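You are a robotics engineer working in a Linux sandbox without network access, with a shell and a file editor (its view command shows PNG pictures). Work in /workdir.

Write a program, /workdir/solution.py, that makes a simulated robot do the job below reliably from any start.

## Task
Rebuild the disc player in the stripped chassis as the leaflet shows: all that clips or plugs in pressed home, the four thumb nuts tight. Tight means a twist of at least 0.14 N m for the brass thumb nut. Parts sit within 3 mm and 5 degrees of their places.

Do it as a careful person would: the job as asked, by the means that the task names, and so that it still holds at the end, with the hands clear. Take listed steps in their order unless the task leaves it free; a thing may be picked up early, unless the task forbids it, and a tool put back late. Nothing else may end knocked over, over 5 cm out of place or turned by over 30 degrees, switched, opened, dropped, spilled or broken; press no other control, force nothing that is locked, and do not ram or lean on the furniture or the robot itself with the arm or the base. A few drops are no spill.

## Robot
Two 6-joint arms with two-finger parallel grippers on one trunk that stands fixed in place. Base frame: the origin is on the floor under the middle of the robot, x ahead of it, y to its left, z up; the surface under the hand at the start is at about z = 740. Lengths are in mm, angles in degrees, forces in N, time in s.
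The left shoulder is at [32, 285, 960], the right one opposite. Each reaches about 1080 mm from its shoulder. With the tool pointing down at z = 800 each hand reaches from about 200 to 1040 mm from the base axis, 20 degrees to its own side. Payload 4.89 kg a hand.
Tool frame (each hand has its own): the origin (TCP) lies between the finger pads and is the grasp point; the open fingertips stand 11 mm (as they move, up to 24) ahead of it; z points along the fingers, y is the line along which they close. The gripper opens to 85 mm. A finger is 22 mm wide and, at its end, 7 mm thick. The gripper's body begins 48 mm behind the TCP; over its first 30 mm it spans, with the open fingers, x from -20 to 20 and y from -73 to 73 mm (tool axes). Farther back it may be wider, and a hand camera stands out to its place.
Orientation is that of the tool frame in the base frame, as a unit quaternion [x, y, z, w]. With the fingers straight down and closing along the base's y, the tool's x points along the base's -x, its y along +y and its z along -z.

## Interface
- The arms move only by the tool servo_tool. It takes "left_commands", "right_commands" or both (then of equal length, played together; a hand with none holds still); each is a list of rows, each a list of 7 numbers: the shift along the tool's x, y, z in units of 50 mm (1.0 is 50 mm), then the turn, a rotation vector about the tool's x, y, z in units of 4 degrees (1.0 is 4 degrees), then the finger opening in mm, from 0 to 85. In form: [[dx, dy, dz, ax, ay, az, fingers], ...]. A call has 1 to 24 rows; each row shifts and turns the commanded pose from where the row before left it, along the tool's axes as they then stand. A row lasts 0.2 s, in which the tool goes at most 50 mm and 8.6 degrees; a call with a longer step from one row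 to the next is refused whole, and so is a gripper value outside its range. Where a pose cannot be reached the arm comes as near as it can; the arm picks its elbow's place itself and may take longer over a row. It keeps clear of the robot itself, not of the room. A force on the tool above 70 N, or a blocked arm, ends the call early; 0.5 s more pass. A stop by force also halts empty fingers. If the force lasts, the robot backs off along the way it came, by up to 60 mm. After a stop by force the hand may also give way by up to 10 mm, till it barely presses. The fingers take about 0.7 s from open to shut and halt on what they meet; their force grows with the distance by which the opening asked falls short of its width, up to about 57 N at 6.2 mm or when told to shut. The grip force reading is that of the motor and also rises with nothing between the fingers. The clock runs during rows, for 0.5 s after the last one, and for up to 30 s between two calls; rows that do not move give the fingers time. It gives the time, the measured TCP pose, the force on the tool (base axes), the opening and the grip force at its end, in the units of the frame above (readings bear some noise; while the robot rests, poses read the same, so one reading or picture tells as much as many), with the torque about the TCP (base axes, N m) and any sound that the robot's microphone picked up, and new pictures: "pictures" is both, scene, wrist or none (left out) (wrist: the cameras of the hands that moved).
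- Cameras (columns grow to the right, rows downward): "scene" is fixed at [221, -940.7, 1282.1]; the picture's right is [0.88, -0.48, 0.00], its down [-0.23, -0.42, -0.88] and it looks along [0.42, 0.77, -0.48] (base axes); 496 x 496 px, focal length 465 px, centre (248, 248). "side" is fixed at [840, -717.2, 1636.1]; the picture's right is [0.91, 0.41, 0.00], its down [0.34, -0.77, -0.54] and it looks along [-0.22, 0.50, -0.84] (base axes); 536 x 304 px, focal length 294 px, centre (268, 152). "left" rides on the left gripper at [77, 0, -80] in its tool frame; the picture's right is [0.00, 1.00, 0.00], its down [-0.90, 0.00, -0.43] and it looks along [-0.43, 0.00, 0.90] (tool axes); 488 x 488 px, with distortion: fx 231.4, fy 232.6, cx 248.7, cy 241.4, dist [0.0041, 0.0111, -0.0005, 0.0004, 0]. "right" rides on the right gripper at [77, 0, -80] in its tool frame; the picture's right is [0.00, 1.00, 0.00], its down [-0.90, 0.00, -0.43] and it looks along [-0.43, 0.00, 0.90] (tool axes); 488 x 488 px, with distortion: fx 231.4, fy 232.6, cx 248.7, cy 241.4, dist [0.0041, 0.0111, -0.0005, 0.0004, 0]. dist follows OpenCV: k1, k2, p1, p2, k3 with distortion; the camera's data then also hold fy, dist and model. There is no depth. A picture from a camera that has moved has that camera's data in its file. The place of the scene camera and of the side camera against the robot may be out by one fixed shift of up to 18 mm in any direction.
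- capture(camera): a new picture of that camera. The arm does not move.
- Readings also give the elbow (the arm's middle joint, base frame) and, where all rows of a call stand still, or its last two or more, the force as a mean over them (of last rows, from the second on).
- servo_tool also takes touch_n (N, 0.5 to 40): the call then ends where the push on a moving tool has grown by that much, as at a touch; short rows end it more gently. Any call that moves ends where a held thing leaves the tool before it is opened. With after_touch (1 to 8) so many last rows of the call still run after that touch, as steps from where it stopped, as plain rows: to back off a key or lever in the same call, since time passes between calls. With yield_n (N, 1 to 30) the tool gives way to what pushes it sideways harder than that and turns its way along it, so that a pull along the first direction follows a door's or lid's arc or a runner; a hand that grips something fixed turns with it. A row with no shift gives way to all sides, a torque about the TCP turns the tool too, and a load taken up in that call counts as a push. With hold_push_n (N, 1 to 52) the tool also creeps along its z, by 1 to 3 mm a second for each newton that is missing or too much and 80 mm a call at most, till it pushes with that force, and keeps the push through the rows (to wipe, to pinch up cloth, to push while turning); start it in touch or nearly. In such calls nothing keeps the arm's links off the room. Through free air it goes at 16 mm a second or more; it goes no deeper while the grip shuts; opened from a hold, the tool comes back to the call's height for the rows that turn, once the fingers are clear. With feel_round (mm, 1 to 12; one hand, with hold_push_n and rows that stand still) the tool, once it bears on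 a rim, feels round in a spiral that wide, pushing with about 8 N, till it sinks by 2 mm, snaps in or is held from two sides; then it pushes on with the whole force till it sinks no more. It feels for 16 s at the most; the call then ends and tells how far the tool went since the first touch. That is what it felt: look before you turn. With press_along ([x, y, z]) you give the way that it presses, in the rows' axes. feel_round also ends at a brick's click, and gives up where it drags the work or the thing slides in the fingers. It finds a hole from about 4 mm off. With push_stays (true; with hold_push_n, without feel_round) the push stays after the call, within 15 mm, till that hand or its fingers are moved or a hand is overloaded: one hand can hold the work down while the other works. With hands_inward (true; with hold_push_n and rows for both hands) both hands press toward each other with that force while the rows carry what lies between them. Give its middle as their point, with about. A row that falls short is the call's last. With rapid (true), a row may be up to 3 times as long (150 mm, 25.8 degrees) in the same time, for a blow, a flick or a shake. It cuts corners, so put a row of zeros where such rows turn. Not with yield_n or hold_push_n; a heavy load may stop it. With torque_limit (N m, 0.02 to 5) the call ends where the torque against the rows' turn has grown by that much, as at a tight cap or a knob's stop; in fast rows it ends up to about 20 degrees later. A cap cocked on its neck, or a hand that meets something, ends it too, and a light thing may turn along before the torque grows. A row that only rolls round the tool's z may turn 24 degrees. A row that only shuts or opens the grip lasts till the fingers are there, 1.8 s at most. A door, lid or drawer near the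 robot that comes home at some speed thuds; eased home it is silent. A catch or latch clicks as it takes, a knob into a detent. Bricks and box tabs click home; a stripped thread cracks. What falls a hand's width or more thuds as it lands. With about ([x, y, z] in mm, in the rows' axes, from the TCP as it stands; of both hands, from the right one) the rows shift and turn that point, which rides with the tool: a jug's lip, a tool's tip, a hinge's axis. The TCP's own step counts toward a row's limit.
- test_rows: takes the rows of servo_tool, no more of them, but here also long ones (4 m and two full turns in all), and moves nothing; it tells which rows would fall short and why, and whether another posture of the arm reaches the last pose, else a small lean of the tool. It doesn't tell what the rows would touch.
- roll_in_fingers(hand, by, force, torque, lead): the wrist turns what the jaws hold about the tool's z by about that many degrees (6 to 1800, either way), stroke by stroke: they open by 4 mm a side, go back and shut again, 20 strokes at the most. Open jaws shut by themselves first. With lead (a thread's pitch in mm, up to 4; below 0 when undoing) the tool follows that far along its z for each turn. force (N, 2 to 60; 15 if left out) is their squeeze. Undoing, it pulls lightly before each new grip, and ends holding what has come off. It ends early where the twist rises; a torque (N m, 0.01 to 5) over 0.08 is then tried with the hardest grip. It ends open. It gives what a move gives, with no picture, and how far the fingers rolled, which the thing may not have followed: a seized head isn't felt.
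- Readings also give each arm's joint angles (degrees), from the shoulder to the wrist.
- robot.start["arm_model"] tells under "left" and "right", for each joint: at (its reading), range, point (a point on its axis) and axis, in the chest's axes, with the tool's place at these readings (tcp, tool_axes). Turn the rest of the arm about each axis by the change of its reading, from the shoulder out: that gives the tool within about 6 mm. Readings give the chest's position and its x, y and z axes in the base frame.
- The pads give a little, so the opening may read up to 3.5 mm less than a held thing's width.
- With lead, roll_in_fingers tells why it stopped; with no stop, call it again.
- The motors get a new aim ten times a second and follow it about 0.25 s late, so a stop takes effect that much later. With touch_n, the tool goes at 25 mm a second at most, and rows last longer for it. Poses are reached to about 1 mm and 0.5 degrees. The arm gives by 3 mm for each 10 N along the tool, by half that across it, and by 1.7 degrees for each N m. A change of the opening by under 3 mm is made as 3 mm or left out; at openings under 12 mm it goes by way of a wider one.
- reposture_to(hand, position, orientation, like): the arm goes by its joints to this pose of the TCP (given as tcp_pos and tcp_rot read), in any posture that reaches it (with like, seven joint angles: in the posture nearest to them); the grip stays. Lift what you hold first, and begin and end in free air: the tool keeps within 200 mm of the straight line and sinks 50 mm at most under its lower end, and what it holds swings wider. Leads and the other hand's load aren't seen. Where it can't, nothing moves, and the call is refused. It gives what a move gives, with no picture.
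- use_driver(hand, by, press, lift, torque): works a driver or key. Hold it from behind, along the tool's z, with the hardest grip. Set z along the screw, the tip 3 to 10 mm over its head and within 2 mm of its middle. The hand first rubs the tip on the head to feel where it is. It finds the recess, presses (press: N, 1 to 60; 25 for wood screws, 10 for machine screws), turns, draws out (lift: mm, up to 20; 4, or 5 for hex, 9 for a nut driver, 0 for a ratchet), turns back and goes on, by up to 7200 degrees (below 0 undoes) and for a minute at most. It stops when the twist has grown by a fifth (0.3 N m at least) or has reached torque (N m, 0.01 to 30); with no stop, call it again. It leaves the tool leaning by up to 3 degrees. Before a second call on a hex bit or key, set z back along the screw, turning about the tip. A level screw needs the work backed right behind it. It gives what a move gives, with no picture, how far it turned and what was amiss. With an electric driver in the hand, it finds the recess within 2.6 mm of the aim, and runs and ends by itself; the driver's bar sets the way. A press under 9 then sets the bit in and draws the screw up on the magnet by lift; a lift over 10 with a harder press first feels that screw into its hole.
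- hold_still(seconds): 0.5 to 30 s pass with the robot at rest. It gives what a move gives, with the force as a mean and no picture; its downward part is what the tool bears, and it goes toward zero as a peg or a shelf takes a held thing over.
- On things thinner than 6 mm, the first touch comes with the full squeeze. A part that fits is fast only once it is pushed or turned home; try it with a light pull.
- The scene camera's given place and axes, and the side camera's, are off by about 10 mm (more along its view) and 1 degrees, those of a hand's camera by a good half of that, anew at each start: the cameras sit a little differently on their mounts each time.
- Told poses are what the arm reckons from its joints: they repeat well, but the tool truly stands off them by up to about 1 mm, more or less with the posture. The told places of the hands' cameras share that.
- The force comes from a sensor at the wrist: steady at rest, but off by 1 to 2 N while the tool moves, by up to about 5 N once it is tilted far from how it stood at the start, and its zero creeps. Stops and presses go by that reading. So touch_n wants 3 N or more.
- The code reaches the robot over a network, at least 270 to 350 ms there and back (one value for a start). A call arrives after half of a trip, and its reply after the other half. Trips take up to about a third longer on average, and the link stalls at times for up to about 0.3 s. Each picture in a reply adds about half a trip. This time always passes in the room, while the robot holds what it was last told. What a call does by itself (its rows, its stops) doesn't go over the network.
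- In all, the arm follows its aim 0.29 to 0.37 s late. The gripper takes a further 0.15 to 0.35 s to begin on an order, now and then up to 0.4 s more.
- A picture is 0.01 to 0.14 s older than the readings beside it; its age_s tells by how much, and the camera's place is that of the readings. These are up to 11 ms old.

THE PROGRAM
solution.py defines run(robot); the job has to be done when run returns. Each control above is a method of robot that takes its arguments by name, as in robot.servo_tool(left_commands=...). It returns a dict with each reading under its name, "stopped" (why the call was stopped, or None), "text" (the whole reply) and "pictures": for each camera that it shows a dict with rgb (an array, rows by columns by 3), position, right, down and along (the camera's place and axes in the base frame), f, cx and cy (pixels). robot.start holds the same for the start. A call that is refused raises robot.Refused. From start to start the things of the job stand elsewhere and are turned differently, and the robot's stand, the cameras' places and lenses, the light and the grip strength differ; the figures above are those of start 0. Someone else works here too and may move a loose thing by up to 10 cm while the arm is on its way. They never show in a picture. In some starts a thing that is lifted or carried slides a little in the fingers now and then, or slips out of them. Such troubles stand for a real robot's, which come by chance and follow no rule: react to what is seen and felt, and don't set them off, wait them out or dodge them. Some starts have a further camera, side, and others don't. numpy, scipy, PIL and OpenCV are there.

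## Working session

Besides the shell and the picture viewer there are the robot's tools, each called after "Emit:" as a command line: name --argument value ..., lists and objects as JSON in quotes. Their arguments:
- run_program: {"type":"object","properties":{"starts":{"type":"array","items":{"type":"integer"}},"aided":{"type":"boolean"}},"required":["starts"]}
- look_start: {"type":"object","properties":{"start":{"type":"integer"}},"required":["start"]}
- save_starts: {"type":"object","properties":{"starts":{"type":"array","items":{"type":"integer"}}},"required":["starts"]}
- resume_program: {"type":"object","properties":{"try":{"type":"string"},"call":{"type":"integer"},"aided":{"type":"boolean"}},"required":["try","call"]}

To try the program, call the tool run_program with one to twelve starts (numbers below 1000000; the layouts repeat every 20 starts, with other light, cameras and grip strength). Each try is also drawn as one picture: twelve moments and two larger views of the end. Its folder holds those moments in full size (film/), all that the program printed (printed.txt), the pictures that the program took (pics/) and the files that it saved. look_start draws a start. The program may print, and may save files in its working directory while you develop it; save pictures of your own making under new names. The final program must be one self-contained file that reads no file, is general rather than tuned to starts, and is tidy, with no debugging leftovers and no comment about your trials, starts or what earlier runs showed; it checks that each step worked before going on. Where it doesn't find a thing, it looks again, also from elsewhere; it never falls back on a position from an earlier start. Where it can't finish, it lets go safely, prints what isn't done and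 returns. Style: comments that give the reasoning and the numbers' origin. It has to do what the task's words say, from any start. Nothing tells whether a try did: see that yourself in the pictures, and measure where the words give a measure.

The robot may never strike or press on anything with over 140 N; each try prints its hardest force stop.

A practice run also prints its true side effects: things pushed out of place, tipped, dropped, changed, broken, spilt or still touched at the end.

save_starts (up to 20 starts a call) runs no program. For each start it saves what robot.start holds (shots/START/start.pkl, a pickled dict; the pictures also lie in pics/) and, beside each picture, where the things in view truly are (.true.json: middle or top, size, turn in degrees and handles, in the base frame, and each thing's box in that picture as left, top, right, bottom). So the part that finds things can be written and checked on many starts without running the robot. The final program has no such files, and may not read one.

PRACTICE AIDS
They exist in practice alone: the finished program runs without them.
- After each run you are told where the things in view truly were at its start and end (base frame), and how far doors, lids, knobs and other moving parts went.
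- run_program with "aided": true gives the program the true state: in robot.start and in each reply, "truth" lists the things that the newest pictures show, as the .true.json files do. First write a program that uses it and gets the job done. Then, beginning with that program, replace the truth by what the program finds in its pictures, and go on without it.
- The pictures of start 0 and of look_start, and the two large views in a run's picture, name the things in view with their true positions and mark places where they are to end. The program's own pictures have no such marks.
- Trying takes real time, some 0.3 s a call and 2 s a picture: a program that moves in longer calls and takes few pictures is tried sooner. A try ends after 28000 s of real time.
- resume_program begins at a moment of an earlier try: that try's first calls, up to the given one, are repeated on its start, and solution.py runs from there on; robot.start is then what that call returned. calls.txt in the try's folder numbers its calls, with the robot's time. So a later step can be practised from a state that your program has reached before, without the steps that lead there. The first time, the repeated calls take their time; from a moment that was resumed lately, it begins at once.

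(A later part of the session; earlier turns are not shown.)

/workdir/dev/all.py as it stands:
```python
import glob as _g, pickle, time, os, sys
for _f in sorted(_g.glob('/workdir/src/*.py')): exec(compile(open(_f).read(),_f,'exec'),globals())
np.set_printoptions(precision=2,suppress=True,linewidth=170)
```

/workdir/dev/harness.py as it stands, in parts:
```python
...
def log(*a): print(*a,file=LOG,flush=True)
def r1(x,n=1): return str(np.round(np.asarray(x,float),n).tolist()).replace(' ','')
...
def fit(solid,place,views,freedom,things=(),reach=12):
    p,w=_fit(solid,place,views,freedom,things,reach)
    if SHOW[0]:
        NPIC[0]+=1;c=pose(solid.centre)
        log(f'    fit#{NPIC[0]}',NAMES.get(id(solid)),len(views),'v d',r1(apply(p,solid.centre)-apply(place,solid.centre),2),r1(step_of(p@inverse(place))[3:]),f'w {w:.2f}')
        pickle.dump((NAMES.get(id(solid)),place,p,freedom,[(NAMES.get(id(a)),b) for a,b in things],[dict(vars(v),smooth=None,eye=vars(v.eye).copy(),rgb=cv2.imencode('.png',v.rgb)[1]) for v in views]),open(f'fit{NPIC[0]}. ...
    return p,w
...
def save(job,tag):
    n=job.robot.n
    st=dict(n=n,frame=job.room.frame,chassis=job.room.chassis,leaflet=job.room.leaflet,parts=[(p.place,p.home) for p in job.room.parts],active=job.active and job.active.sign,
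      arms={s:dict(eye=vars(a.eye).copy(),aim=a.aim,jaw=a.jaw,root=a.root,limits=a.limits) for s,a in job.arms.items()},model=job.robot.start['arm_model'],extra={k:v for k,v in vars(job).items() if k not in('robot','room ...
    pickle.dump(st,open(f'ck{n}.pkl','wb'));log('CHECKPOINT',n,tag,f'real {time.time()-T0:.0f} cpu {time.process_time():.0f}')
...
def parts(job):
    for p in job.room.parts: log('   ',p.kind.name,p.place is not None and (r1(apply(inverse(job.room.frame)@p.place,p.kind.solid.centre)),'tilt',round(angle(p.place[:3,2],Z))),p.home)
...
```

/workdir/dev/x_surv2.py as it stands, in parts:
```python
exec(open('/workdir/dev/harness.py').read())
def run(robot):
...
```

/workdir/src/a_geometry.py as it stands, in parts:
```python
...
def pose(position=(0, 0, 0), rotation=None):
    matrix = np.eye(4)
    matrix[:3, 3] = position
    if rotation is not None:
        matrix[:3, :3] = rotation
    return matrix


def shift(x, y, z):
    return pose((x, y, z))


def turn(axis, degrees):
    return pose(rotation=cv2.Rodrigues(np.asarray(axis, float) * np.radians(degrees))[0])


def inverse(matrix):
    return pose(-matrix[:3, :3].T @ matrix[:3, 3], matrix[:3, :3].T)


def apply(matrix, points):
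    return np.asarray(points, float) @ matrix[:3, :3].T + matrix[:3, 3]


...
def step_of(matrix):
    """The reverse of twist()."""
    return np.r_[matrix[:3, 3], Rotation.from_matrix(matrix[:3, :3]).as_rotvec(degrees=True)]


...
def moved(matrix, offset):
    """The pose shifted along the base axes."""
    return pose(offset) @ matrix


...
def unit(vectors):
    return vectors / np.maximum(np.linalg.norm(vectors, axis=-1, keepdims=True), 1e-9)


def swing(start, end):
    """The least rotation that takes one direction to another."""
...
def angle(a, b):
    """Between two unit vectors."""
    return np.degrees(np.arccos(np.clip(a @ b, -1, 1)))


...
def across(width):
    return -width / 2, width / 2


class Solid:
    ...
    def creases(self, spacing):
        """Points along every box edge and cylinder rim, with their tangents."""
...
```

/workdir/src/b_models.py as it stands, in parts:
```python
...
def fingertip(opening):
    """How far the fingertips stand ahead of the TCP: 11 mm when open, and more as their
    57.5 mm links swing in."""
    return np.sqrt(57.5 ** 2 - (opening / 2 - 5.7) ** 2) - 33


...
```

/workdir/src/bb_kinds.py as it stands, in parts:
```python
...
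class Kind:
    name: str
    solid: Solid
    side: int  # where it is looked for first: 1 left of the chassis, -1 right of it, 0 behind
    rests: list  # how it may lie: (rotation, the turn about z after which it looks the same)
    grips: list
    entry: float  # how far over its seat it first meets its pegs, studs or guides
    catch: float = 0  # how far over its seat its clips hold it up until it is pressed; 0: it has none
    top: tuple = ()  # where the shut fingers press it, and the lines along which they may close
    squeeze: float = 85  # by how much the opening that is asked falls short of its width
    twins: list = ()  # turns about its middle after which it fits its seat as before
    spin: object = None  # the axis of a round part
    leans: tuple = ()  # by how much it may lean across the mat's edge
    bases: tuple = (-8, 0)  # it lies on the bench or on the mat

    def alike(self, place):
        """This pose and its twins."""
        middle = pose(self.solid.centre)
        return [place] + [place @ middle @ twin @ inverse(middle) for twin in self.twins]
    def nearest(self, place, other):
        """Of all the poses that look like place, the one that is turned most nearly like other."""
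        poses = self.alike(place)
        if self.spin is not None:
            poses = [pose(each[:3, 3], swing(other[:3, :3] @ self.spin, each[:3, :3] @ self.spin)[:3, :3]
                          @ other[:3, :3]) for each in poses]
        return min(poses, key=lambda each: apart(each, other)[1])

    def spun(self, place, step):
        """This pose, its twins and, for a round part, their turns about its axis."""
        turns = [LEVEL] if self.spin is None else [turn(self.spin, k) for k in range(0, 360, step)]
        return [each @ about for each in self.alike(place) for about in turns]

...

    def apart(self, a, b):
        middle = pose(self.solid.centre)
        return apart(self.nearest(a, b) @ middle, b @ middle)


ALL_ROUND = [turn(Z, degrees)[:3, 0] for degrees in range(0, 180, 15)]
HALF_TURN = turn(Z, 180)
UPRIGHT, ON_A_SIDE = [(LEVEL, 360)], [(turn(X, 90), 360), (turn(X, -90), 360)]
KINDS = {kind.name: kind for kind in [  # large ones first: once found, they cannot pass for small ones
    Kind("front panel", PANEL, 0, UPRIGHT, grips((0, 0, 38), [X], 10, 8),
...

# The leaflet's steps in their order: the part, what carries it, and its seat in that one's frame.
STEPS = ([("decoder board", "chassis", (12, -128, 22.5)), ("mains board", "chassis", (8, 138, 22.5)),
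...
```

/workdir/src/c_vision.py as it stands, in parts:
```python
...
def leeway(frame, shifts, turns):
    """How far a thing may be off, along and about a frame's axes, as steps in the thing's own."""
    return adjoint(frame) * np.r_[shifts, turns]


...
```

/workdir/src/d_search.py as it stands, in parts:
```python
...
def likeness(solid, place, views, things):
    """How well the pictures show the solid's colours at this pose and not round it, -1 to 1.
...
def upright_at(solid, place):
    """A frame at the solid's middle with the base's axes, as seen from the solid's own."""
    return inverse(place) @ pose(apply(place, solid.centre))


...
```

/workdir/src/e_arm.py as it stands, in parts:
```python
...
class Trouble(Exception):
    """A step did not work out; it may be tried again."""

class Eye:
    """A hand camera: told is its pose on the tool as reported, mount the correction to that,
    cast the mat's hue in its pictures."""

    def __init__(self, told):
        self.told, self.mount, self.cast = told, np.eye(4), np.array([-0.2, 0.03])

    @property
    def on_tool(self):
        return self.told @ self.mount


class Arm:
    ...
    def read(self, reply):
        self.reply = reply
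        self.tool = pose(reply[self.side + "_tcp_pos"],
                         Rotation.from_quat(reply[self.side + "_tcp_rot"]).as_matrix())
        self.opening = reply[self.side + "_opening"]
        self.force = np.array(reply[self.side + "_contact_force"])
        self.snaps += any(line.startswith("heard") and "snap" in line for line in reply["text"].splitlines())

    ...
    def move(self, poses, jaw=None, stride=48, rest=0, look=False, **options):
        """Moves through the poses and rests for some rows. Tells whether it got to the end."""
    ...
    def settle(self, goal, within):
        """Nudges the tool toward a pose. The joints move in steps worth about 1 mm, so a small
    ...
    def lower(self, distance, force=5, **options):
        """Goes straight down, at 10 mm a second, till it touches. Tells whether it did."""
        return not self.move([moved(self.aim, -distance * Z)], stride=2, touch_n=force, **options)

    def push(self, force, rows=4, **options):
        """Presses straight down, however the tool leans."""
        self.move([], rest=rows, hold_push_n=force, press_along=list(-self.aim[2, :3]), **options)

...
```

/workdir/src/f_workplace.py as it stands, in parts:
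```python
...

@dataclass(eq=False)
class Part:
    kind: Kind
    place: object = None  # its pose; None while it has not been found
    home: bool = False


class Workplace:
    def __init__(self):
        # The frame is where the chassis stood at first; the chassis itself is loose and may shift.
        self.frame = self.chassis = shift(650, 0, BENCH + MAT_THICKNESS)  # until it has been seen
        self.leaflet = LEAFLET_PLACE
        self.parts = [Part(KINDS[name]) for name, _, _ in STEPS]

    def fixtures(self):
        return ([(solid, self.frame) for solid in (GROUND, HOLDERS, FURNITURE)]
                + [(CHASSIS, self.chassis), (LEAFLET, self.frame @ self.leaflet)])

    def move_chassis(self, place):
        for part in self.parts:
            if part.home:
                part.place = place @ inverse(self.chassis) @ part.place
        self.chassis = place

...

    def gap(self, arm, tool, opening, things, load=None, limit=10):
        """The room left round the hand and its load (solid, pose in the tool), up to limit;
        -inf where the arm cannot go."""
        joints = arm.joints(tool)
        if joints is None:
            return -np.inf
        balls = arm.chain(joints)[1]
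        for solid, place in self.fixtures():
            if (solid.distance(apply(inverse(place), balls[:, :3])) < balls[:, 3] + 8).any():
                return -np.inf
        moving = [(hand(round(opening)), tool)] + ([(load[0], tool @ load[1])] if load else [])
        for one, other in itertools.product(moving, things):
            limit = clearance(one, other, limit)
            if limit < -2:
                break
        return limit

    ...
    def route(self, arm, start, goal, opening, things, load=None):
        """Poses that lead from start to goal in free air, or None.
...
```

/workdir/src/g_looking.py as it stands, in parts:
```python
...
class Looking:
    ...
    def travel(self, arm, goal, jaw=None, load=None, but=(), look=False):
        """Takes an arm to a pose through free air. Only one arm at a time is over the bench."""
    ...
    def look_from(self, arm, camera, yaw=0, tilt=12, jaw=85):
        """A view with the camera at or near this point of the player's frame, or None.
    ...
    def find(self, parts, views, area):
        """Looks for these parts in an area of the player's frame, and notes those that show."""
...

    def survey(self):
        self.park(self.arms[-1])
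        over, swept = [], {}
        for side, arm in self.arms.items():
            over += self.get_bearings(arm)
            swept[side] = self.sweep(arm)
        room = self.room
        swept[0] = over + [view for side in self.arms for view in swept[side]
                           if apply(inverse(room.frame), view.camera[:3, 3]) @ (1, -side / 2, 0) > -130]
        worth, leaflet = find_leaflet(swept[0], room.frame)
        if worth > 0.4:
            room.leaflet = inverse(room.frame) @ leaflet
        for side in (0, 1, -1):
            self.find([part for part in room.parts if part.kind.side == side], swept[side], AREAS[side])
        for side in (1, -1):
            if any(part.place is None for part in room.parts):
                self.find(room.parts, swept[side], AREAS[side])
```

View /workdir/view/a.png

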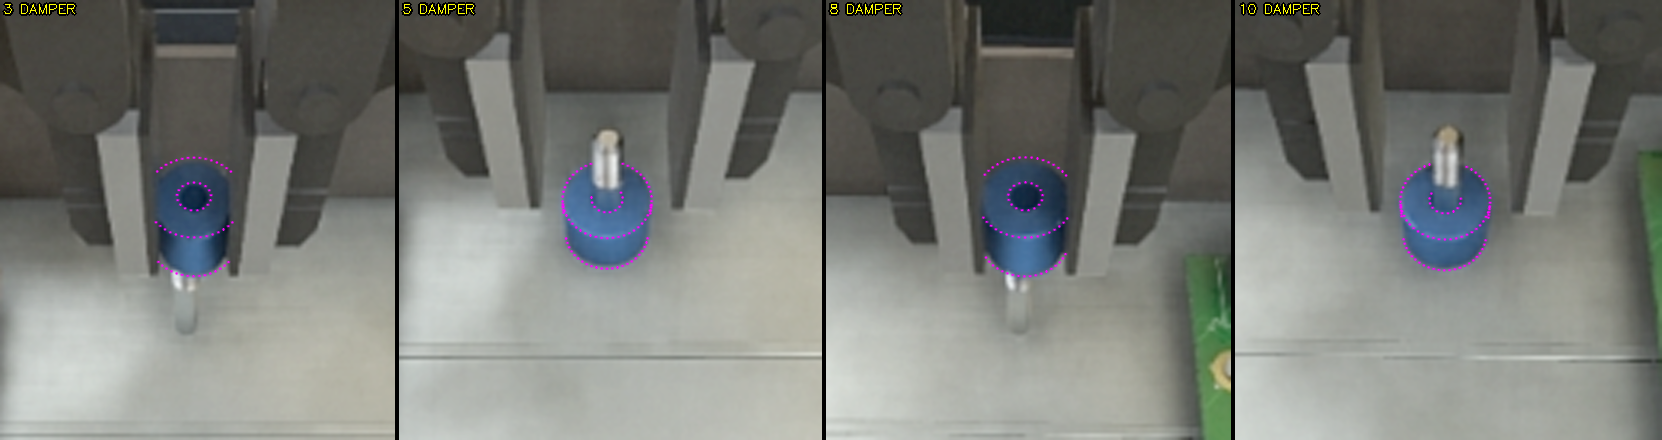

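```bash
cd /workdir
python - <<'E'
p='src/bb_kinds.py';s=open(p).read()
i=s.index('@dataclass(eq=False)\nclass Grip');j=s.index('@dataclass(eq=False)\nclass Kind')
s=s[:i]+'''@dataclass(eq=False)
class Grip:
    tool: np.ndarray  # the tool's pose in the part's frame
    width: float
    cost: float
    seats: bool  # whether the part may be put in with it, or only be turned over
    short: float  # how far over its goal the part is let go, since the fingers cannot follow


def grips(tip, closings, width, along=-Z, cost=0, seats=True, short=0):
    """Grips with the fingertips at this point and the fingers along this direction, that close
    along one of these lines; the camera may be on either side."""
    along = unit(np.array(along, float))
    return [Grip(pose(tip - along * fingertip(width), np.c_[np.cross(line, along), line, along]),
                 width, cost, seats, short) for closing in closings for line in (closing, -closing)]


'''+s[j:]
s=s.replace("    squeeze: float = 85  # by how much the opening that is asked falls short of its width\n","")
s=s.replace('''    def apart(self, a, b):''','''    def settled(self, place):
        """A pose that is within a fit's error of lying flat, made flat."""
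        ups = [place[:3, :3] @ rest[2, :3] for rest, _ in self.rests]
        if self.spin is not None:
            axis = place[:3, :3] @ self.spin
            ups = [np.sign(axis[2]) * axis] * (self.spin is Z) + [unit(Z - axis * axis[2])]
        up = max(ups, key=lambda each: each[2])
        if angle(up, Z) > min(5, 70 / self.solid.extent):
            return place
        middle = pose(apply(place, self.solid.centre))
        return middle @ swing(up, Z) @ inverse(middle) @ place

    def apart(self, a, b):''')
i=s.index('KINDS = {');j=s.index("# The leaflet's steps")
s=s[:i]+'''# A part that lies on its side is taken with the fingers at 45 degrees, a corner of each pad
# 1 mm over the ground: when the part stands up, they lean as far the other way.
KINDS = {kind.name: kind for kind in [  # large ones first: once found, they cannot pass for small ones
    Kind("front panel", PANEL, 0, UPRIGHT, grips((0, 0, 30), [X], 10),
         entry=44, top=((0, 0, 46), [Y]), bases=(0,)),
    Kind("drive", DRIVE, 1, UPRIGHT, grips((0, 0, 15.5), ALL_ROUND, 28.3), entry=17),
    Kind("decoder board", DECODER, -1, UPRIGHT, grips((0, 0, 12), ALL_ROUND, 20),
         entry=6.5, catch=1.5, top=((0, 0, 27.6), ALL_ROUND)),
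    Kind("mains board", MAINS, 1, UPRIGHT, grips((3.9, 0, 11), [Y], 26.2) + grips((3.9, 0, 11), [X], 27.4),
         entry=6.5, catch=1.5, top=((3.9, 0, 27.3), ALL_ROUND)),
    Kind("display", DISPLAY, -1, UPRIGHT + [(turn(Y, 90), 360), (turn(Y, -90), 360)],
         grips((-3.9, 0, 23), [X], 9.4) + grips((-9.6, 0, 14.4), [Y], 71.6, (1, 0, -1), short=10),
         entry=20.4, top=((0, 0, 36), [Y]), leans=(10,)),
    Kind("clamp bridge", BRIDGE, -1, [(LEVEL, 180)], grips((0, 0, 5), [X], 31.8),
         entry=7.5, catch=1.5, top=((0, 0, 14), ALL_ROUND), twins=[HALF_TURN], leans=(8, 18, 30)),
    Kind("cooler", COOLER, -1, [(LEVEL, 180), (turn(Y, 90), 360)],
         grips((0, 0, 9), [Y], 30) + grips((0, 0, 9), [X], 28, cost=0.5),
         entry=6.7, catch=1.5, top=((0, 0, 21), [X, Y]), twins=[HALF_TURN], leans=(18,)),
    Kind("switch", SWITCH, 1, UPRIGHT + ON_A_SIDE + [(turn(Y, -90), 360)], grips((-17.5, 0, 9), [Y], 23.6),
         entry=30.2, leans=(20,)),
    Kind("tuner", TUNER, -1, UPRIGHT + ON_A_SIDE,
         grips((-3, 0, 23.5), [Y], 11.6)
         + grips((4.5, 3, 10.2), [X], 51, (0, -1, -1), short=3.5) + grips((4.5, -3, 10.2), [X], 51, (0, 1, -1)),
         entry=6.6, catch=4, top=((0, 0, 26.6), [X, Y]), leans=(15,)),
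    Kind("thumb nut", NUT, -1, [(LEVEL, 0), (turn(X, 180), 0), (turn(X, 90), 360)],
         grips((0, 0, 8.5), [Y], 19.2) + grips((0.8, 0, 5.5), [Y], 19.2, (1, 0, -1), seats=False, short=3)
         + grips((0.8, 0, 10), [Y], 19.2, (1, 0, 1), seats=False, short=5.5)
         + grips((3, 0, 6.4), [Z], 12.8, X, seats=False),
         entry=10, spin=Z, leans=(30,)),
    Kind("damper", DAMPER, 1, [(LEVEL, 0), (turn(X, 90), 180)],
         grips((0, 0, 3), [Y], 16) + grips((1, 0, 4.5), [Y], 16, (0.36, 0, -1), cost=0.5)
         + grips((-0.8, 0, 4), [Y], 16, (1, 0, -1), seats=False, short=4.5)
         + grips((5, 0, 6), [Z], 12, X, seats=False),
         entry=29, twins=[turn(X, 180)], spin=Z, leans=(30,)),
    Kind("fuse", FUSE, 1, [(LEVEL, 180)], grips((0, 0, -2), [X], 5.6, short=6.5),
         entry=6.5, catch=3, top=((0, 0, 2.8), [Y]), twins=[HALF_TURN], spin=Y, leans=(15,), bases=(-8, 0, 8)),
]}


@dataclass
class Step:
    name: str
    carrier: str  # what the part sits on
    seat: tuple  # where, in the carrier's frame


'''+'''# The leaflet's steps in their order.
STEPS = ([Step("decoder board", "chassis", (12, -128, 22.9)), Step("mains board", "chassis", (8, 138, 22.9)),
          Step("switch", "chassis", (98.8, 138.1, 29.2)), Step("fuse", "mains board", (-40, 0, 10.6)),
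          Step("tuner", "decoder board", (6.35, -31, 9.3)), Step("cooler", "decoder board", (-38, 2, 4.8))]
         + [Step("damper", "chassis", (*stud, FLOOR)) for stud in STUDS] + [Step("drive", "chassis", (8, 8, 27))]
         + [Step("thumb nut", "chassis", (*stud, 34)) for stud in STUDS]
         + [Step("clamp bridge", "drive", (0, 0, 23.5)), Step("display", "chassis", (-70, -116, FLOOR)),
            Step("front panel", "chassis", (-91, 0, FLOOR))])
'''
open(p,'w').write(s)
p='src/f_workplace.py';s=open(p).read()
s=s.replace("[Part(KINDS[name]) for name, _, _ in STEPS]","[Part(KINDS[step.name]) for step in STEPS]")
s=s.replace('''    def gap(self''','''    def free_spot(self, side, but):
        """The point on one half of the mat that has the most room round it."""
        spots = apply(self.frame, [(x, side * y, 12) for x in range(-70, 161, 15) for y in range(240, 391, 15)])
        room = np.min([solid.distance(apply(inverse(place), spots)) for solid, place in self.things(but)[1:]], axis=0)
        return spots[np.argmax(np.minimum(room, 90) - np.abs(spots[:, 0] - 650) / 20)] - 12 * Z

    def gap(self''')
open(p,'w').write(s)
E
cat > src/h_handling.py <<'E'
# ---------------------------------------------------------------------------------------------
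# Taking parts up and putting them down
# ---------------------------------------------------------------------------------------------

@dataclass(eq=False)
class Goal:
    place: np.ndarray
    cost: float
    kind: str  # "seat", "holder" or "mat"


@dataclass(eq=False)
class Plan:
    cost: float
    part: Part
    arm: Arm
    grip: Grip
    start: np.ndarray  # the part's pose, as the twin or spin that the grip is meant for
    opening: float  # of the fingers as they come down
    goal: Goal


def back(tool, distance):
    return tool @ shift(0, 0, -distance)


class Handling(Looking):
    def strain(self, arm, tool):
        """A cost for the arm's posture: a turned wrist, a stretched elbow, a reach across."""
        joints = arm.joints(tool) if tool[2, 2] < -0.3 else None
        if joints is None or arm.joints(back(tool, 45)) is None:
            return np.inf
        across_middle = -arm.sign * apply(inverse(self.room.frame), tool[:3, 3])[1]
        return ((joints[5] / 130) ** 2 + (max(0, 45 - joints[2]) / 25) ** 2
                + max(0, across_middle - 60) / 60 + (angle(tool[:3, 2], -Z) / 50) ** 2)

    def room_to_open(self, arm, tool, width, things, slacks):
        """The best opening for fingers that come to or leave this pose, and a cost for how
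        tight it is there; each slack is a gap between a pad and the part."""
        ground = [each for each in things if each[0] is GROUND]
        others = [each for each in things if each[0] is not GROUND]
        best = np.inf, None
        if self.room.gap(arm, tool, width, ground, limit=1) < 0.3:
            return best
        for slack in slacks:
            opening, gap = min(width + 2 * slack, 85), 4
            for distance in (0, 12, 30):
                gap = self.room.gap(arm, back(tool, distance), opening, others, limit=gap) if gap > 0 else gap
            if gap > 0 and self.room.gap(arm, tool, opening, ground, limit=1) >= 0.3:
                best = min(best, (2 / (gap + 0.5) + 2 / slack - 0.7, opening))
            if gap >= 4:
                break
        return best

    def plan(self, part, goals, shunned=()):
        """The cheapest way to take a part up and let it go at one of the goals, or None.
        Tool poses like the shunned ones have failed before, and cost more."""
        kind, things, best = part.kind, self.room.things(but=[part]), None
        starts = kind.spun(part.place, 15) if kind.spin is not None else [part.place]
        ways = []
        for arm, grip in itertools.product(self.arms.values(), kind.grips):
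            takes = [(self.strain(arm, start @ grip.tool), start) for start in starts]
            takes = [(cost + grip.cost + sum(2 * (apart(start @ grip.tool, each)[1] < 20) for each in shunned), start)
                     for cost, start in takes if cost < np.inf]
            ends = sorted(((goal.cost + self.strain(arm, goal.place @ grip.tool), goal) for goal in goals
                           if takes and (grip.seats or goal.kind == "mat")), key=first)
            ways += [(cost + ends[0][0], cost, arm, grip, start, ends) for cost, start in takes if ends]
        leaving = {}
        for bound, cost, arm, grip, start, ends in sorted(ways, key=first):
            if bound >= (best.cost if best else np.inf):
                break
            tight, opening = self.room_to_open(arm, start @ grip.tool, grip.width, things, (6, 4, 2.5))
            for end, goal in ends:
                if cost + tight + end >= (best.cost if best else np.inf):
                    break
                if (arm, grip, goal) not in leaving:
                    tool = moved(goal.place @ grip.tool, grip.short * Z)
                    leaving[arm, grip, goal] = self.room_to_open(arm, tool, grip.width, things, (2,))[0]
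                total = cost + tight + end + leaving[arm, grip, goal]
                if total < (best.cost if best else np.inf):
                    best = Plan(total, part, arm, grip, start, opening, goal)
        return best

    def resting_places(self, part):
        """Goals for a part that cannot go from where it lies to its seat: upright, which for
        the tuner is in its holder, or failing that any way up on a free piece of the mat."""
        kind, goals = part.kind, []
        if kind.solid is TUNER:
            goals += [Goal(self.room.frame @ TUNER_HOLDER @ each, 0, "holder") for each in (LEVEL, HALF_TURN)]
        for side, (k, (rest, _)) in itertools.product(self.arms, enumerate(kind.rests)):
            if k or kind.solid not in (TUNER, DISPLAY):  # these two cannot stand by themselves
                lying = rest @ pose(-kind.solid.centre)
                lying = moved(lying, -Z * apply(lying, kind.solid.creases(3)[0])[:, 2].min())
                spot = pose(self.room.free_spot(side, but=[part]))
                goals += [Goal(spot @ turn(Z, yaw) @ each, 6 if k else 0, "mat") for yaw in range(0, 360, 30)
                          for each in (kind.spun(lying, 90) if k else [lying])]
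        return goals

    def close_look(self, plan):
        """Fits the part to two close views, taken with the hand turned as for the grip: the
        arm's own errors are then the same in the pictures as in the grip."""
        arm, part, tool = plan.arm, plan.part, plan.start @ plan.grip.tool
        kind, things, views = part.kind, self.room.things(), []
        for options in ([(-60, 0, -55), (0, 55, -50), (0, -55, -50), (-30, 0, -70), (0, 0, -80)],
                        [(0, 0, -30), (0, 0, -40)]):
            for offset in options:
                spot = tool @ shift(*offset)
                if self.room.gap(arm, spot, 85, things) > 5 and self.room.route(arm, arm.aim, spot, 85, things):
                    self.travel(arm, spot, 85, look=True)
                    views.append(arm.view())
                    break
        if not views:
            raise Trouble("no place to look from")
        others, lean = self.room.things(but=[part])[1:], min(4, 150 / kind.solid.extent)
        place = part.place
        for reach in (12, 5):
            freedom = leeway(upright_at(kind.solid, place), (1.5, 1.5, 1), [lean] * 3)
            place, worth = fit(kind.solid, place, views, freedom, others, reach)
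        if worth + 0.3 * likeness(kind.solid, place, views, others) < 0.3:
            raise Lost("it is not where it was")
        part.place = kind.settled(place)
        plan.start = kind.nearest(part.place, plan.start)

    def take(self, plan):
        """Comes down on the part, shuts the fingers and lifts it. Returns its pose in the tool."""
        arm, grip = plan.arm, plan.grip
        tool = plan.start @ grip.tool
        arm.move([back(tool, 25)], plan.opening, rest=2)
        if not arm.move([tool], stride=5, touch_n=6) and apart(arm.tool, tool)[0] > 2.5:
            arm.move([back(tool, 30)])
            raise Lost("the fingers met something")
        arm.settle(tool, (1.2, 1.2, 0.7))
        hold = inverse(arm.tool) @ plan.start
        arm.move([], 0, rest=3)
        # The pads give by up to 3.5 mm, and a damper by 3 mm more.
        if not -6.5 < arm.opening - grip.width < 1.5:
            arm.move([], plan.opening, rest=1)
            arm.move([back(tool, 30)])
            raise Lost("the fingers did not close on it")
        # The pads draw the part to the middle between them.
        hold = shift(0, -(hold @ grip.tool)[1, 3], 0) @ hold
        arm.move([moved(arm.aim, 20 * Z)], stride=8)
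        return hold

    def see_held(self, arm, kind, hold, view):
        """The held part's pose in the tool, corrected by a picture."""
        freedom = leeway(inverse(hold) @ shift(0, 0, fingertip(arm.opening) - 5), (0.5, 0.2, 0.3), (0.2, 1, 0.7))
        place, worth = fit(kind.solid, view.tool @ hold, [view], freedom, (), 8)
        return inverse(view.tool) @ place, worth

    def bring_over(self, plan, hold, height):
        """Carries the part to a height over its goal. Returns a view from there."""
        self.travel(plan.arm, moved(plan.goal.place, height * Z) @ inverse(hold),
                    load=(plan.part.kind.solid, hold), but=[plan.part], look=True)
        return plan.arm.view()

    def put_down(self, plan, hold):
        arm = plan.arm
        self.bring_over(plan, hold, plan.grip.short + 15)
        arm.lower(20, 4)
        plan.part.place = plan.goal.place
        self.let_go(plan)

    def let_go(self, plan):
        plan.arm.move([], plan.grip.width + 4.5, rest=2)
        plan.arm.move([back(plan.arm.aim, 30)], stride=10, look=True)
E
python - <<'E'
p='/workdir/src/e_arm.py';s=open(p).read()
s=s.replace('''class Eye:''','''class Lost(Trouble):
    """The part is not where it was thought to be."""


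class Eye:''')
open(p,'w').write(s)
p='/workdir/src/g_looking.py';s=open(p).read()
s=s.replace('''    def survey(self):''','''    def look_round(self, parts, spot):
        """Looks for these parts within 130 mm of a point: a thing is moved by 100 mm at most."""
        x, y, _ = apply(inverse(self.room.frame), spot)
        arm = self.arms[1 if y > 0 else -1]
        views = [self.look_from(arm, (x + dx, y + dy, 200)) for dx, dy in ((-70, -60), (-70, 60), (50, 60), (50, -60))]
        self.find(parts, [view for view in views if view], ((x - 130, y - 130), (x + 130, y + 130)))

    def survey(self):''')
open(p,'w').write(s)
E
cat > src/i_fitting.py <<'E'
# ---------------------------------------------------------------------------------------------
# Putting parts in
# ---------------------------------------------------------------------------------------------

class Fitting(Handling):
    def carrier(self, step):
        return next((part for part in self.room.parts if part.kind.name == step.carrier), None)

    def seat(self, step):
        carrier = self.carrier(step)
        return (carrier.place if carrier else self.room.chassis) @ pose(step.seat)

    def see_seat(self, step, view, others):
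        """Corrects the poses of the chassis and of the part's carrier by a view from over the seat."""
        room, carrier = self.room, self.carrier(step)
        things = [each for each in others if each[0] not in (GROUND, CHASSIS)]
        for shifts, turns, reach in (((1, 1, 0.3), 0.2, 8), ((5, 5, 0.3), 1, 24)):
            place, worth = fit(CHASSIS, room.chassis, [view], leeway(LEVEL, shifts, (0.02, 0.02, turns)), things, reach)
            if worth > 0.3:
                break
        else:
            raise Trouble("the chassis is not where it was")
        room.move_chassis(place)
        if carrier:
            carrier.place, _ = fit(carrier.kind.solid, carrier.place, [view], leeway(LEVEL, (0.5, 0.5, 0.3), (0.02, 0.02, 0.15)),
                                   [each for each in others[1:] if each[0] is not carrier.kind.solid], 6)

    def line_up(self, step, plan, hold):
        """Brings a held part just over its seat or holder. Returns the tool's pose with the part in it."""
        arm, kind, goal = plan.arm, plan.part.kind, plan.goal.place
        view = self.bring_over(plan, hold, kind.entry + 6)
        hold, worth = self.see_held(arm, kind, hold, view)
        if plan.goal.kind == "seat":
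            turned = inverse(self.seat(step)) @ goal
            self.see_seat(step, view, self.room.things(but=[plan.part]) + [(kind.solid, view.tool @ hold)])
            goal = self.seat(step) @ turned
        seated = kind.nearest(goal, arm.tool @ hold) @ inverse(hold)
        over = moved(seated, Z * (kind.entry + 2.5))
        arm.move([over])
        arm.settle(over, (0.4, 0.4, 1.5))
        return seated

    def sink(self, arm, seated, rest):
        """Lowers a held part till it is no more than rest over its seat, feeling for the way in."""
        def height():
            return arm.tool[2, 3] - seated[2, 3]

        for _ in range(3):
            arm.lower(height() + 4)
            if height() < rest + 2:
                return
            arm.push(10, feel_round=3)
            if height() < rest + 2:
                return
        raise Trouble("it does not go in")

    def press(self, arm, forces, lowest):
        """Raises the push step by step until a clip snaps: the jolt that follows is about twice
        the push. Gives up where the tool sinks below lowest, as when the fingers slide."""
        snaps = arm.snaps
        for force in forces:
            arm.push(force)
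            if arm.snaps > snaps or arm.tool[2, 3] < lowest or arm.reply["stopped"]:
                break

    def press_top(self, arm, part, forces):
        """Presses on a part with the tips of the shut fingers."""
        things = self.room.things(but=[part])
        tools = [part.place @ grip.tool for grip in grips(*part.kind.top, 0)]
        tool = min(tools, key=lambda each: self.strain(arm, each) + apart(each, arm.aim)[1] / 90
                   - self.room.gap(arm, each, 0, things, limit=2))
        over = moved(tool, Z * (part.kind.catch + 6))
        self.travel(arm, moved(over, 10 * Z), 0)
        arm.move([over], rest=1)
        arm.settle(over, (0.8, 0.8, 2))
        arm.lower(part.kind.catch + 9)
        self.press(arm, forces, tool[2, 3] - 2)
        height = arm.tool[2, 3] - tool[2, 3]
        arm.move([moved(arm.aim, 25 * Z)])
        return height
E
cat > dev/x_1.py <<'E'
exec(open('/workdir/dev/harness.py').read())
def rel(arm,tool,t=''): log('     off seat',t,r1(arm.tool[:3,3]-tool[:3,3]),r1(step_of(arm.tool@inverse(tool))[3:]))
def upto_hover(job,k):
    step=STEPS[k];K=KINDS[step.name]
    for _ in range(4):
        t=time.time();loose=[p for p in job.room.parts if p.kind is K and not p.home and p.place is not None]
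        goals=[Goal(g,0,'seat') for g in K.spun(job.seat(step),30)]
        plans=[p for p in (job.plan(p,goals) for p in loose) if p] or [p for p in (job.plan(p,job.resting_places(p)) for p in loose) if p]
        plan=min(plans,key=lambda p:p.cost);arm=plan.arm
        log('plan',K.name,round(plan.cost,2),arm.side,plan.opening,'grip',K.grips.index(plan.grip),plan.goal.kind,'t',round(time.time()-t,1))
        job.close_look(plan);hold=job.take(plan)
        if plan.goal.kind=='mat': job.put_down(plan,hold);continue
        seated=job.line_up(step,plan,hold);rel(arm,seated)
        if plan.goal.kind=='seat': return plan.part,plan,arm,seated
        job.sink(arm,seated,0);rel(arm,seated);job.let_go(plan);plan.part.place=plan.goal.place
def simple(job,k,push=(12,)):
    save(job,k);part,plan,arm,seated=upto_hover(job,k);K=part.kind;n=arm.snaps
    job.sink(arm,seated,max(K.catch,plan.grip.short));rel(arm,seated,'sunk')
    job.press(arm,push,seated[2,3]-1.5);rel(arm,seated,'pushed')
    job.let_go(plan);part.place=job.seat(STEPS[k]);part.home=True
    fit(K.solid,part.place,[arm.view()],leeway(LEVEL,(1,1,2),(1,1,1)),job.room.things(but=[part])[1:])
    if K.catch and arm.snaps==n:
        log('top',job.press_top(arm,part,range(8,53,4) if k==3 else range(28,53,4)))
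    return part
E
cat > dev/x_2.py <<'E'
exec(open('/workdir/dev/x_1.py').read())
def run(robot):
    job=load(Fitting,robot,'/workdir/runs/017_start11/ck193.pkl');SHOW[0]=1
    P=job.room.parts;spot=P[9].place[:3,3];P[9].place=None;job.look_round([P[9]],spot);parts(job)
    for k in(8,9): simple(job,k,(8,))
    simple(job,10,(10,20))
    save(job,'end')
E
```

```text
(no output)
```

Emit:
resume_program --try "017_start11" --call 193

```text
start 11: the program crashed; ended at 539 s after 27 calls; force stops 0; side effects: none; picture: runs/018_start11/film.png
truly, at the start (base frame, mm): stripped player chassis middle [677.0, 75.0, 777.0], turned -90.0 degrees; mains switch block middle [802.0, 466.0, 762.0], turned -142.0 degrees; blue rubber damper middle [622.0, 473.0, 754.0], turned -70.0 degrees; blue rubber damper middle [629.0, 508.0, 754.0], turned -104.0 degrees; blue rubber damper middle [694.0, 524.0, 749.0], turned 161.0 degrees; blue rubber damper middle [802.0, 527.0, 747.0], turned -1.0 degrees; black disc drive middle [605.0, 363.0, 764.0], turned 104.0 degrees; blue display board middle [889.0, -353.0, 752.0], turned 50.0 degrees; black front panel middle [834.0, 115.0, 771.0], turned -90.0 degrees; brown mains board middle [784.0, 365.0, 762.0], turned 0.0 degrees; green decoder board middle [650.0, -187.0, 762.0], turned -90.0 degrees; white ceramic fuse middle [876.0, 475.0, 751.0], turned 44.0 degrees; finned cooler middle [717.0, -281.0, 758.0], turned -6.0 degrees; tuner module middle [766.0, -237.0, 766.0], turned -90.0 degrees; brass thumb nut middle [629.0, -266.0, 754.0], turned -15.0 degrees; brass thumb nut middle [568.0, -326.0, 754.0], turned -150.0 degrees
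truly, at the end (base frame, mm): stripped player chassis middle [678.0, 75.0, 777.0], turned -90.0 degrees; mains switch block middle [771.0, 213.0, 791.0], turned -90.0 degrees; blue rubber damper middle [742.0, 27.0, 769.0], turned -83.0 degrees; blue rubber damper middle [742.0, 139.0, 769.0], turned -133.0 degrees; blue rubber damper middle [630.0, 140.0, 769.0], turned 55.0 degrees; blue rubber damper middle [802.0, 527.0, 747.0], turned -1.0 degrees; black disc drive middle [605.0, 363.0, 764.0], turned 104.0 degrees; blue display board middle [891.0, -353.0, 752.0], turned 51.0 degrees; black front panel middle [834.0, 115.0, 771.0], turned -90.0 degrees; brown mains board middle [686.0, 213.0, 785.0], turned -90.0 degrees; green decoder board middle [693.0, -53.0, 785.0], turned -90.0 degrees; white ceramic fuse middle [646.0, 213.0, 782.0], turned -90.0 degrees; finned cooler middle [652.0, -51.0, 786.0], turned -90.0 degrees; tuner module middle [701.0, -84.0, 790.0], turned -90.0 degrees; brass thumb nut middle [630.0, -266.0, 754.0], turned -15.0 degrees; brass thumb nut middle [569.0, -326.0, 754.0], turned -150.0 degrees
Traceback (most recent call last):
  File "<string>", line 5, in run
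  File "<string>", line 17, in simple
  File "<string>", line 9, in upto_hover
ValueError: min() iterable argument is empty
```

```bash
cd /workdir && grep -v "True$" runs/018_start11/log.txt | cut -c1-200
```

```text
  194 t470 l 16r j85  @ [109.6,391.9,102.8] F [0.7,0.6,0.8] M [-0.08,0.06,0.02] o 85.1 0.1 
    damper ('[16.5,449.2,1.3]', 'tilt', 36) False
    damper ('[124.3,452.6,-0.3]', 'tilt', 87) False
    drive ('[-72.7,288.3,15.6]', 'tilt', 0) False
    thumb nut ('[-48.0,-341.2,6.5]', 'tilt', 2) False
    thumb nut ('[-109.0,-401.2,5.8]', 'tilt', 1) False
    thumb nut ('[16.0,-412.2,6.0]', 'tilt', 0) False
    thumb nut ('[110.0,-258.2,6.6]', 'tilt', 2) False
    clamp bridge ('[162.8,-240.1,7.1]', 'tilt', 1) False
    display ('[212.3,-428.4,3.1]', 'tilt', 83) False
    front panel ('[157.0,40.0,23.0]', 'tilt', 0) False
CHECKPOINT 197 8 real 191 cpu 3
plan damper 2.04 left 28 grip 4 mat t 0.4
    fit#1 DAMPER 2 v d [0.73,-0.16,-0.06] [0.1,0.4,-0.3] w 0.46
    fit#2 DAMPER 2 v d [0.02,0.01,-0.01] [0.0,0.0,-0.0] w 0.46
  200 t488 l 3r j28  @ [-0.7,444.2,46.3] F [-0.1,0.0,-1.5] M [0.01,-0.1,0.01] o 28.0 0.0 
  201 t491 l 6r j28 {'touch_n': 6} @ [8.1,446.0,23.0] F [-0.6,-0.3,-1.5] M [0.04,-0.17,0.02] o 28.0 0.1 
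  202 t493 l 3r j0  @ [7.7,446.7,23.4] F [-1.8,2.3,-0.3] M [0.1,-0.1,-0.01] o 12.9 49.7 
  205 t503 l 11r j0 {'touch_n': 4} @ [64.5,339.4,25.6] F [-1.0,0.7,0.7] M [-0.12,-0.14,-0.01] o 12.9 49.4 r11 TOUCH
  206 t505 l 2r j20  @ [64.5,339.3,25.6] F [-1.0,0.7,-0.2] M [-0.11,-0.1,0.0] o 20.4 0.0 
plan damper 0.94 left 28 grip 1 seat t 0.5
  208 t511 l 15r j85  @ [137.8,345.2,82.0] F [0.8,0.3,-0.1] M [-0.04,0.1,-0.01] o 84.8 0.0 
    fit#3 DAMPER 2 v d [-0.49,-0.09,-0.03] [0.0,-0.2,0.0] w 0.55
    fit#4 DAMPER 2 v d [-0.01,-0.0,0.03] [0.0,-0.0,0.0] w 0.55
  210 t516 l 3r j28  @ [79.2,329.9,52.5] F [0.6,0.6,0.0] M [-0.08,0.07,0.01] o 28.3 0.1 
  211 t518 l 5r j28 {'touch_n': 6} @ [79.2,330.1,27.4] F [0.4,0.6,0.6] M [-0.1,0.04,0.0] o 28.3 0.0 
  212 t520 l 3r j0  @ [79.1,330.0,27.3] F [0.3,0.4,0.9] M [-0.06,0.06,0.02] o 12.3 49.6 
    fit#5 DAMPER 1 v d [0.39,-0.01,0.08] [0.0,0.1,0.0] w 0.26
    fit#6 CHASSIS 1 v d [0.02,0.13,0.17] [0.0,-0.0,0.0] w 0.50
     off seat  [-0.1,0.2,30.9] [-0.1,0.2,0.0]
  216 t529 l 18r j0 {'touch_n': 5} @ [-47.4,64.7,71.3] F [0.3,0.5,-0.8] M [-0.08,0.04,0.0] o 12.3 49.8 r4 TOUCH
  217 t533 l 4r j0 {'hold_push_n': 10, 'feel_round': 3} @ [-47.5,65.0,42.1] F [0.8,-0.1,1.4] M [-0.05,0.02,0.02] o 15.7 49.9 the left tool went since the first touch: [0.4, 0.2, -19.0] | r4 it sank an
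     off seat sunk [-0.0,0.3,-0.5] [-0.1,0.2,0.0]
  218 t535 l 4r j0 {'hold_push_n': 8} @ [-47.5,64.9,42.0] F [-1.2,1.0,7.7] M [-0.07,0.12,0.01] o 15.7 49.8 
     off seat pushed [-0.0,0.2,-0.6] [-0.1,0.2,0.0]
  219 t537 l 2r j20  @ [-47.5,65.0,42.0] F [0.3,0.5,0.3] M [-0.08,0.02,0.02] o 20.4 0.0 
    fit#7 DAMPER 1 v d [0.28,0.32,-1.21] [-0.1,-0.1,-0.0] w 0.65
CHECKPOINT 220 9 real 268 cpu 5
```

```bash
cd /workdir && cat dev/rec.py dev/t_det.py; ls data | head -40
```

```text
exec(open('/workdir/dev/all.py').read())
def recording(n):
    D=pickle.load(open(f'/workdir/data/s{n}.pkl','rb'));E={};V={'left':[],'right':[]}
    for tag,h,p,g,T in D['log']:
        if h not in E: E[h]=Eye(inverse(T)@told_place(p))
        v=View(p,E[h],g);v.tag=tag;v.T=T;V[h].append(v)
    f=f'/workdir/data/cal{n}.pkl'
    if os.path.exists(f):
        c=pickle.load(open(f,'rb'));D['frame']=c['frame']
        for h in E: E[h].mount=c[h];find_cast(E[h],V[h],D['frame'])
    return D,E,V
def overlay(v,items,k=1.,gain=1.4,crop=None,size=None):
    """items: (solid, world pose[, things])"""
    P=[]
    for it in items:
        e=v.edges(it[0],it[1],it[2] if len(it)>2 else (),2) if it[1] is not None else Edges(v,it[0],inverse(v.eye.on_tool),[],2,1)
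        if len(e): P.append(e.pixels)
    P=np.vstack(P) if P else np.zeros((0,2))
    lo,hi=np.array([0,0]),np.array([488,488])
    if crop and len(P): lo=np.maximum(P.min(0)-crop,0).astype(int);hi=np.minimum(P.max(0)+crop,487).astype(int)
    if size: k=size/(hi-lo).max()
    im=cv2.resize(np.ascontiguousarray(v.rgb[lo[1]:hi[1],lo[0]:hi[0],::-1]),None,fx=k,fy=k,interpolation=cv2.INTER_CUBIC);im=(255*(im/255.)**(1/gain)).astype(np.uint8)
    for p in (P-lo+.5)*k-.5: cv2.circle(im,tuple(np.rint(p*8).astype(int).tolist()),5,(255,0,255),-1,cv2.LINE_AA,3)
    return np.ascontiguousarray(im[::-1,::-1])
def pack(ims,out='/workdir/view/a.png',W=1800):
    x=y=h=0;pos=[]
    for im in ims:
        if x+im.shape[1]>W: x=0;y+=h+4;h=0
        pos.append((x,y));x+=im.shape[1]+4;h=max(h,im.shape[0])
    o=np.zeros((y+h,max(x+im.shape[1] for im,(x,y) in zip(ims,pos)),3),np.uint8)
    for im,(x,y) in zip(ims,pos): o[y:y+im.shape[0],x:x+im.shape[1]]=im
    cv2.imwrite(out,o)
def label(im,t): cv2.putText(im,str(t),(3,13),0,0.45,(0,0,0),3);cv2.putText(im,str(t),(3,13),0,0.45,(0,255,255),1);return im
exec(open('/workdir/dev/rec.py').read())
KEY={'drive':'drive','decoder board':'decoder','mains board':'mains board','display':'display','clamp bridge':'bridge','cooler':'cooler','switch':'switch','tuner':'tuner','thumb nut':'nut','damper':'damper','fuse':'fuse'}
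LEFT={'drive','mains board','switch','damper','fuse'}
for n in map(int,sys.argv[1:]):
    t0=time.time();D,E,V=recording(n);F=D['frame']
    w,LP=find_leaflet([v for h in V for v in V[h] if v.tag in('over','survey') and (v.tag=='over' or (v.camera[0,3]>F[0,3] and abs(v.camera[1,3]-F[1,3])<330))],F);fix=[(CHASSIS,F),(LEAFLET,LP),(PANEL,F@shift(157,40,0))];things=fix+[(HOLDERS,F)];out=[];line=f'L{w:.2f}{(inverse(F)@LP)[:2,3].round()}'
    for h,area in(('left',((-340,150),(300,520))),('right',((-340,-520),(300,-150)))):
        vs=[v for v in V[h] if v.tag=='survey']
        R=Relief(vs,F,area,fix)
        for K in KINDS.values():
            if (K.name in LEFT)!=(h=='left'): continue
            cnt=4 if K.name in('damper','thumb nut') else 1
            c=sorted((examine(K,p,vs,things) for spot in candidates(K,R,[t for t in things if t[0] is not HOLDERS],cnt) for p in spot),key=lambda e:-e[0]);got=[];rest=[]
            for s,p in c:
                if len(got)<cnt and all(K.apart(p,q)[0]>10 for _,q in got): got.append((s,p))
                else: rest.append((s,p))
            far=[s for s,p in rest if all(K.apart(p,q)[0]>12 for _,q in got)];near=[s-g for s,p in rest for g,q in got if K.apart(p,q)[0]<=12 and K.apart(p,q)[1]>15]
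            line+=f' {KEY[K.name][:4]}'
            for s,p in got:
                things.append((K.solid,p));out.append((K.name,s,p));m=apply(p,K.solid.centre)-(0,0,-.55)
                tt=min([t for t in D['truth'] if KEY[K.name] in t['name']],key=lambda t:np.linalg.norm(m-t['centre']),default=None)
                e=np.linalg.norm(m+(p[:3,0]*3 if K.solid is DECODER else 0)-tt['centre']) if tt else -1;tl=angle(p[:3,2],Z)
                dt=0 if not tt or K.solid is FUSE else min(abs(tl-tt['tilt']),abs(180-tl-tt['tilt']) if K.solid is DAMPER else 999)
                line+=f' {s:.2f}'+(f'[e{e:.1f}]' if 40>e>2.5 or (e>40 and K.solid is not NUT) else '')+(f'[t{tl:.0f}/{tt["tilt"]}]' if dt>4 and e<10 else '')
            line+=f'({max(far,default=0):.2f}'+(f',{max(near):.2f})' if near and max(near)>-.06 else ')')
    print(n,int(time.time()-t0),line,flush=True);pickle.dump(out,open(f'/workdir/data/det{n}.pkl','wb'))
cal20.pkl
cal21.pkl
cal22.pkl
cal23.pkl
cal24.pkl
cal25.pkl
cal26.pkl
cal27.pkl
cal28.pkl
cal29.pkl
cal30.pkl
cal31.pkl
cal32.pkl
cal33.pkl
cal34.pkl
cal35.pkl
cal36.pkl
cal37.pkl
cal38.pkl
cal39.pkl
det20.pkl
det21.pkl
det22.pkl
det23.pkl
det24.pkl
det25.pkl
det26.pkl
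det27.pkl
det28.pkl
det29.pkl
det30.pkl
det31.pkl
det32.pkl
det33.pkl
det34.pkl
det35.pkl
det36.pkl
det37.pkl
det38.pkl
det39.pkl
```

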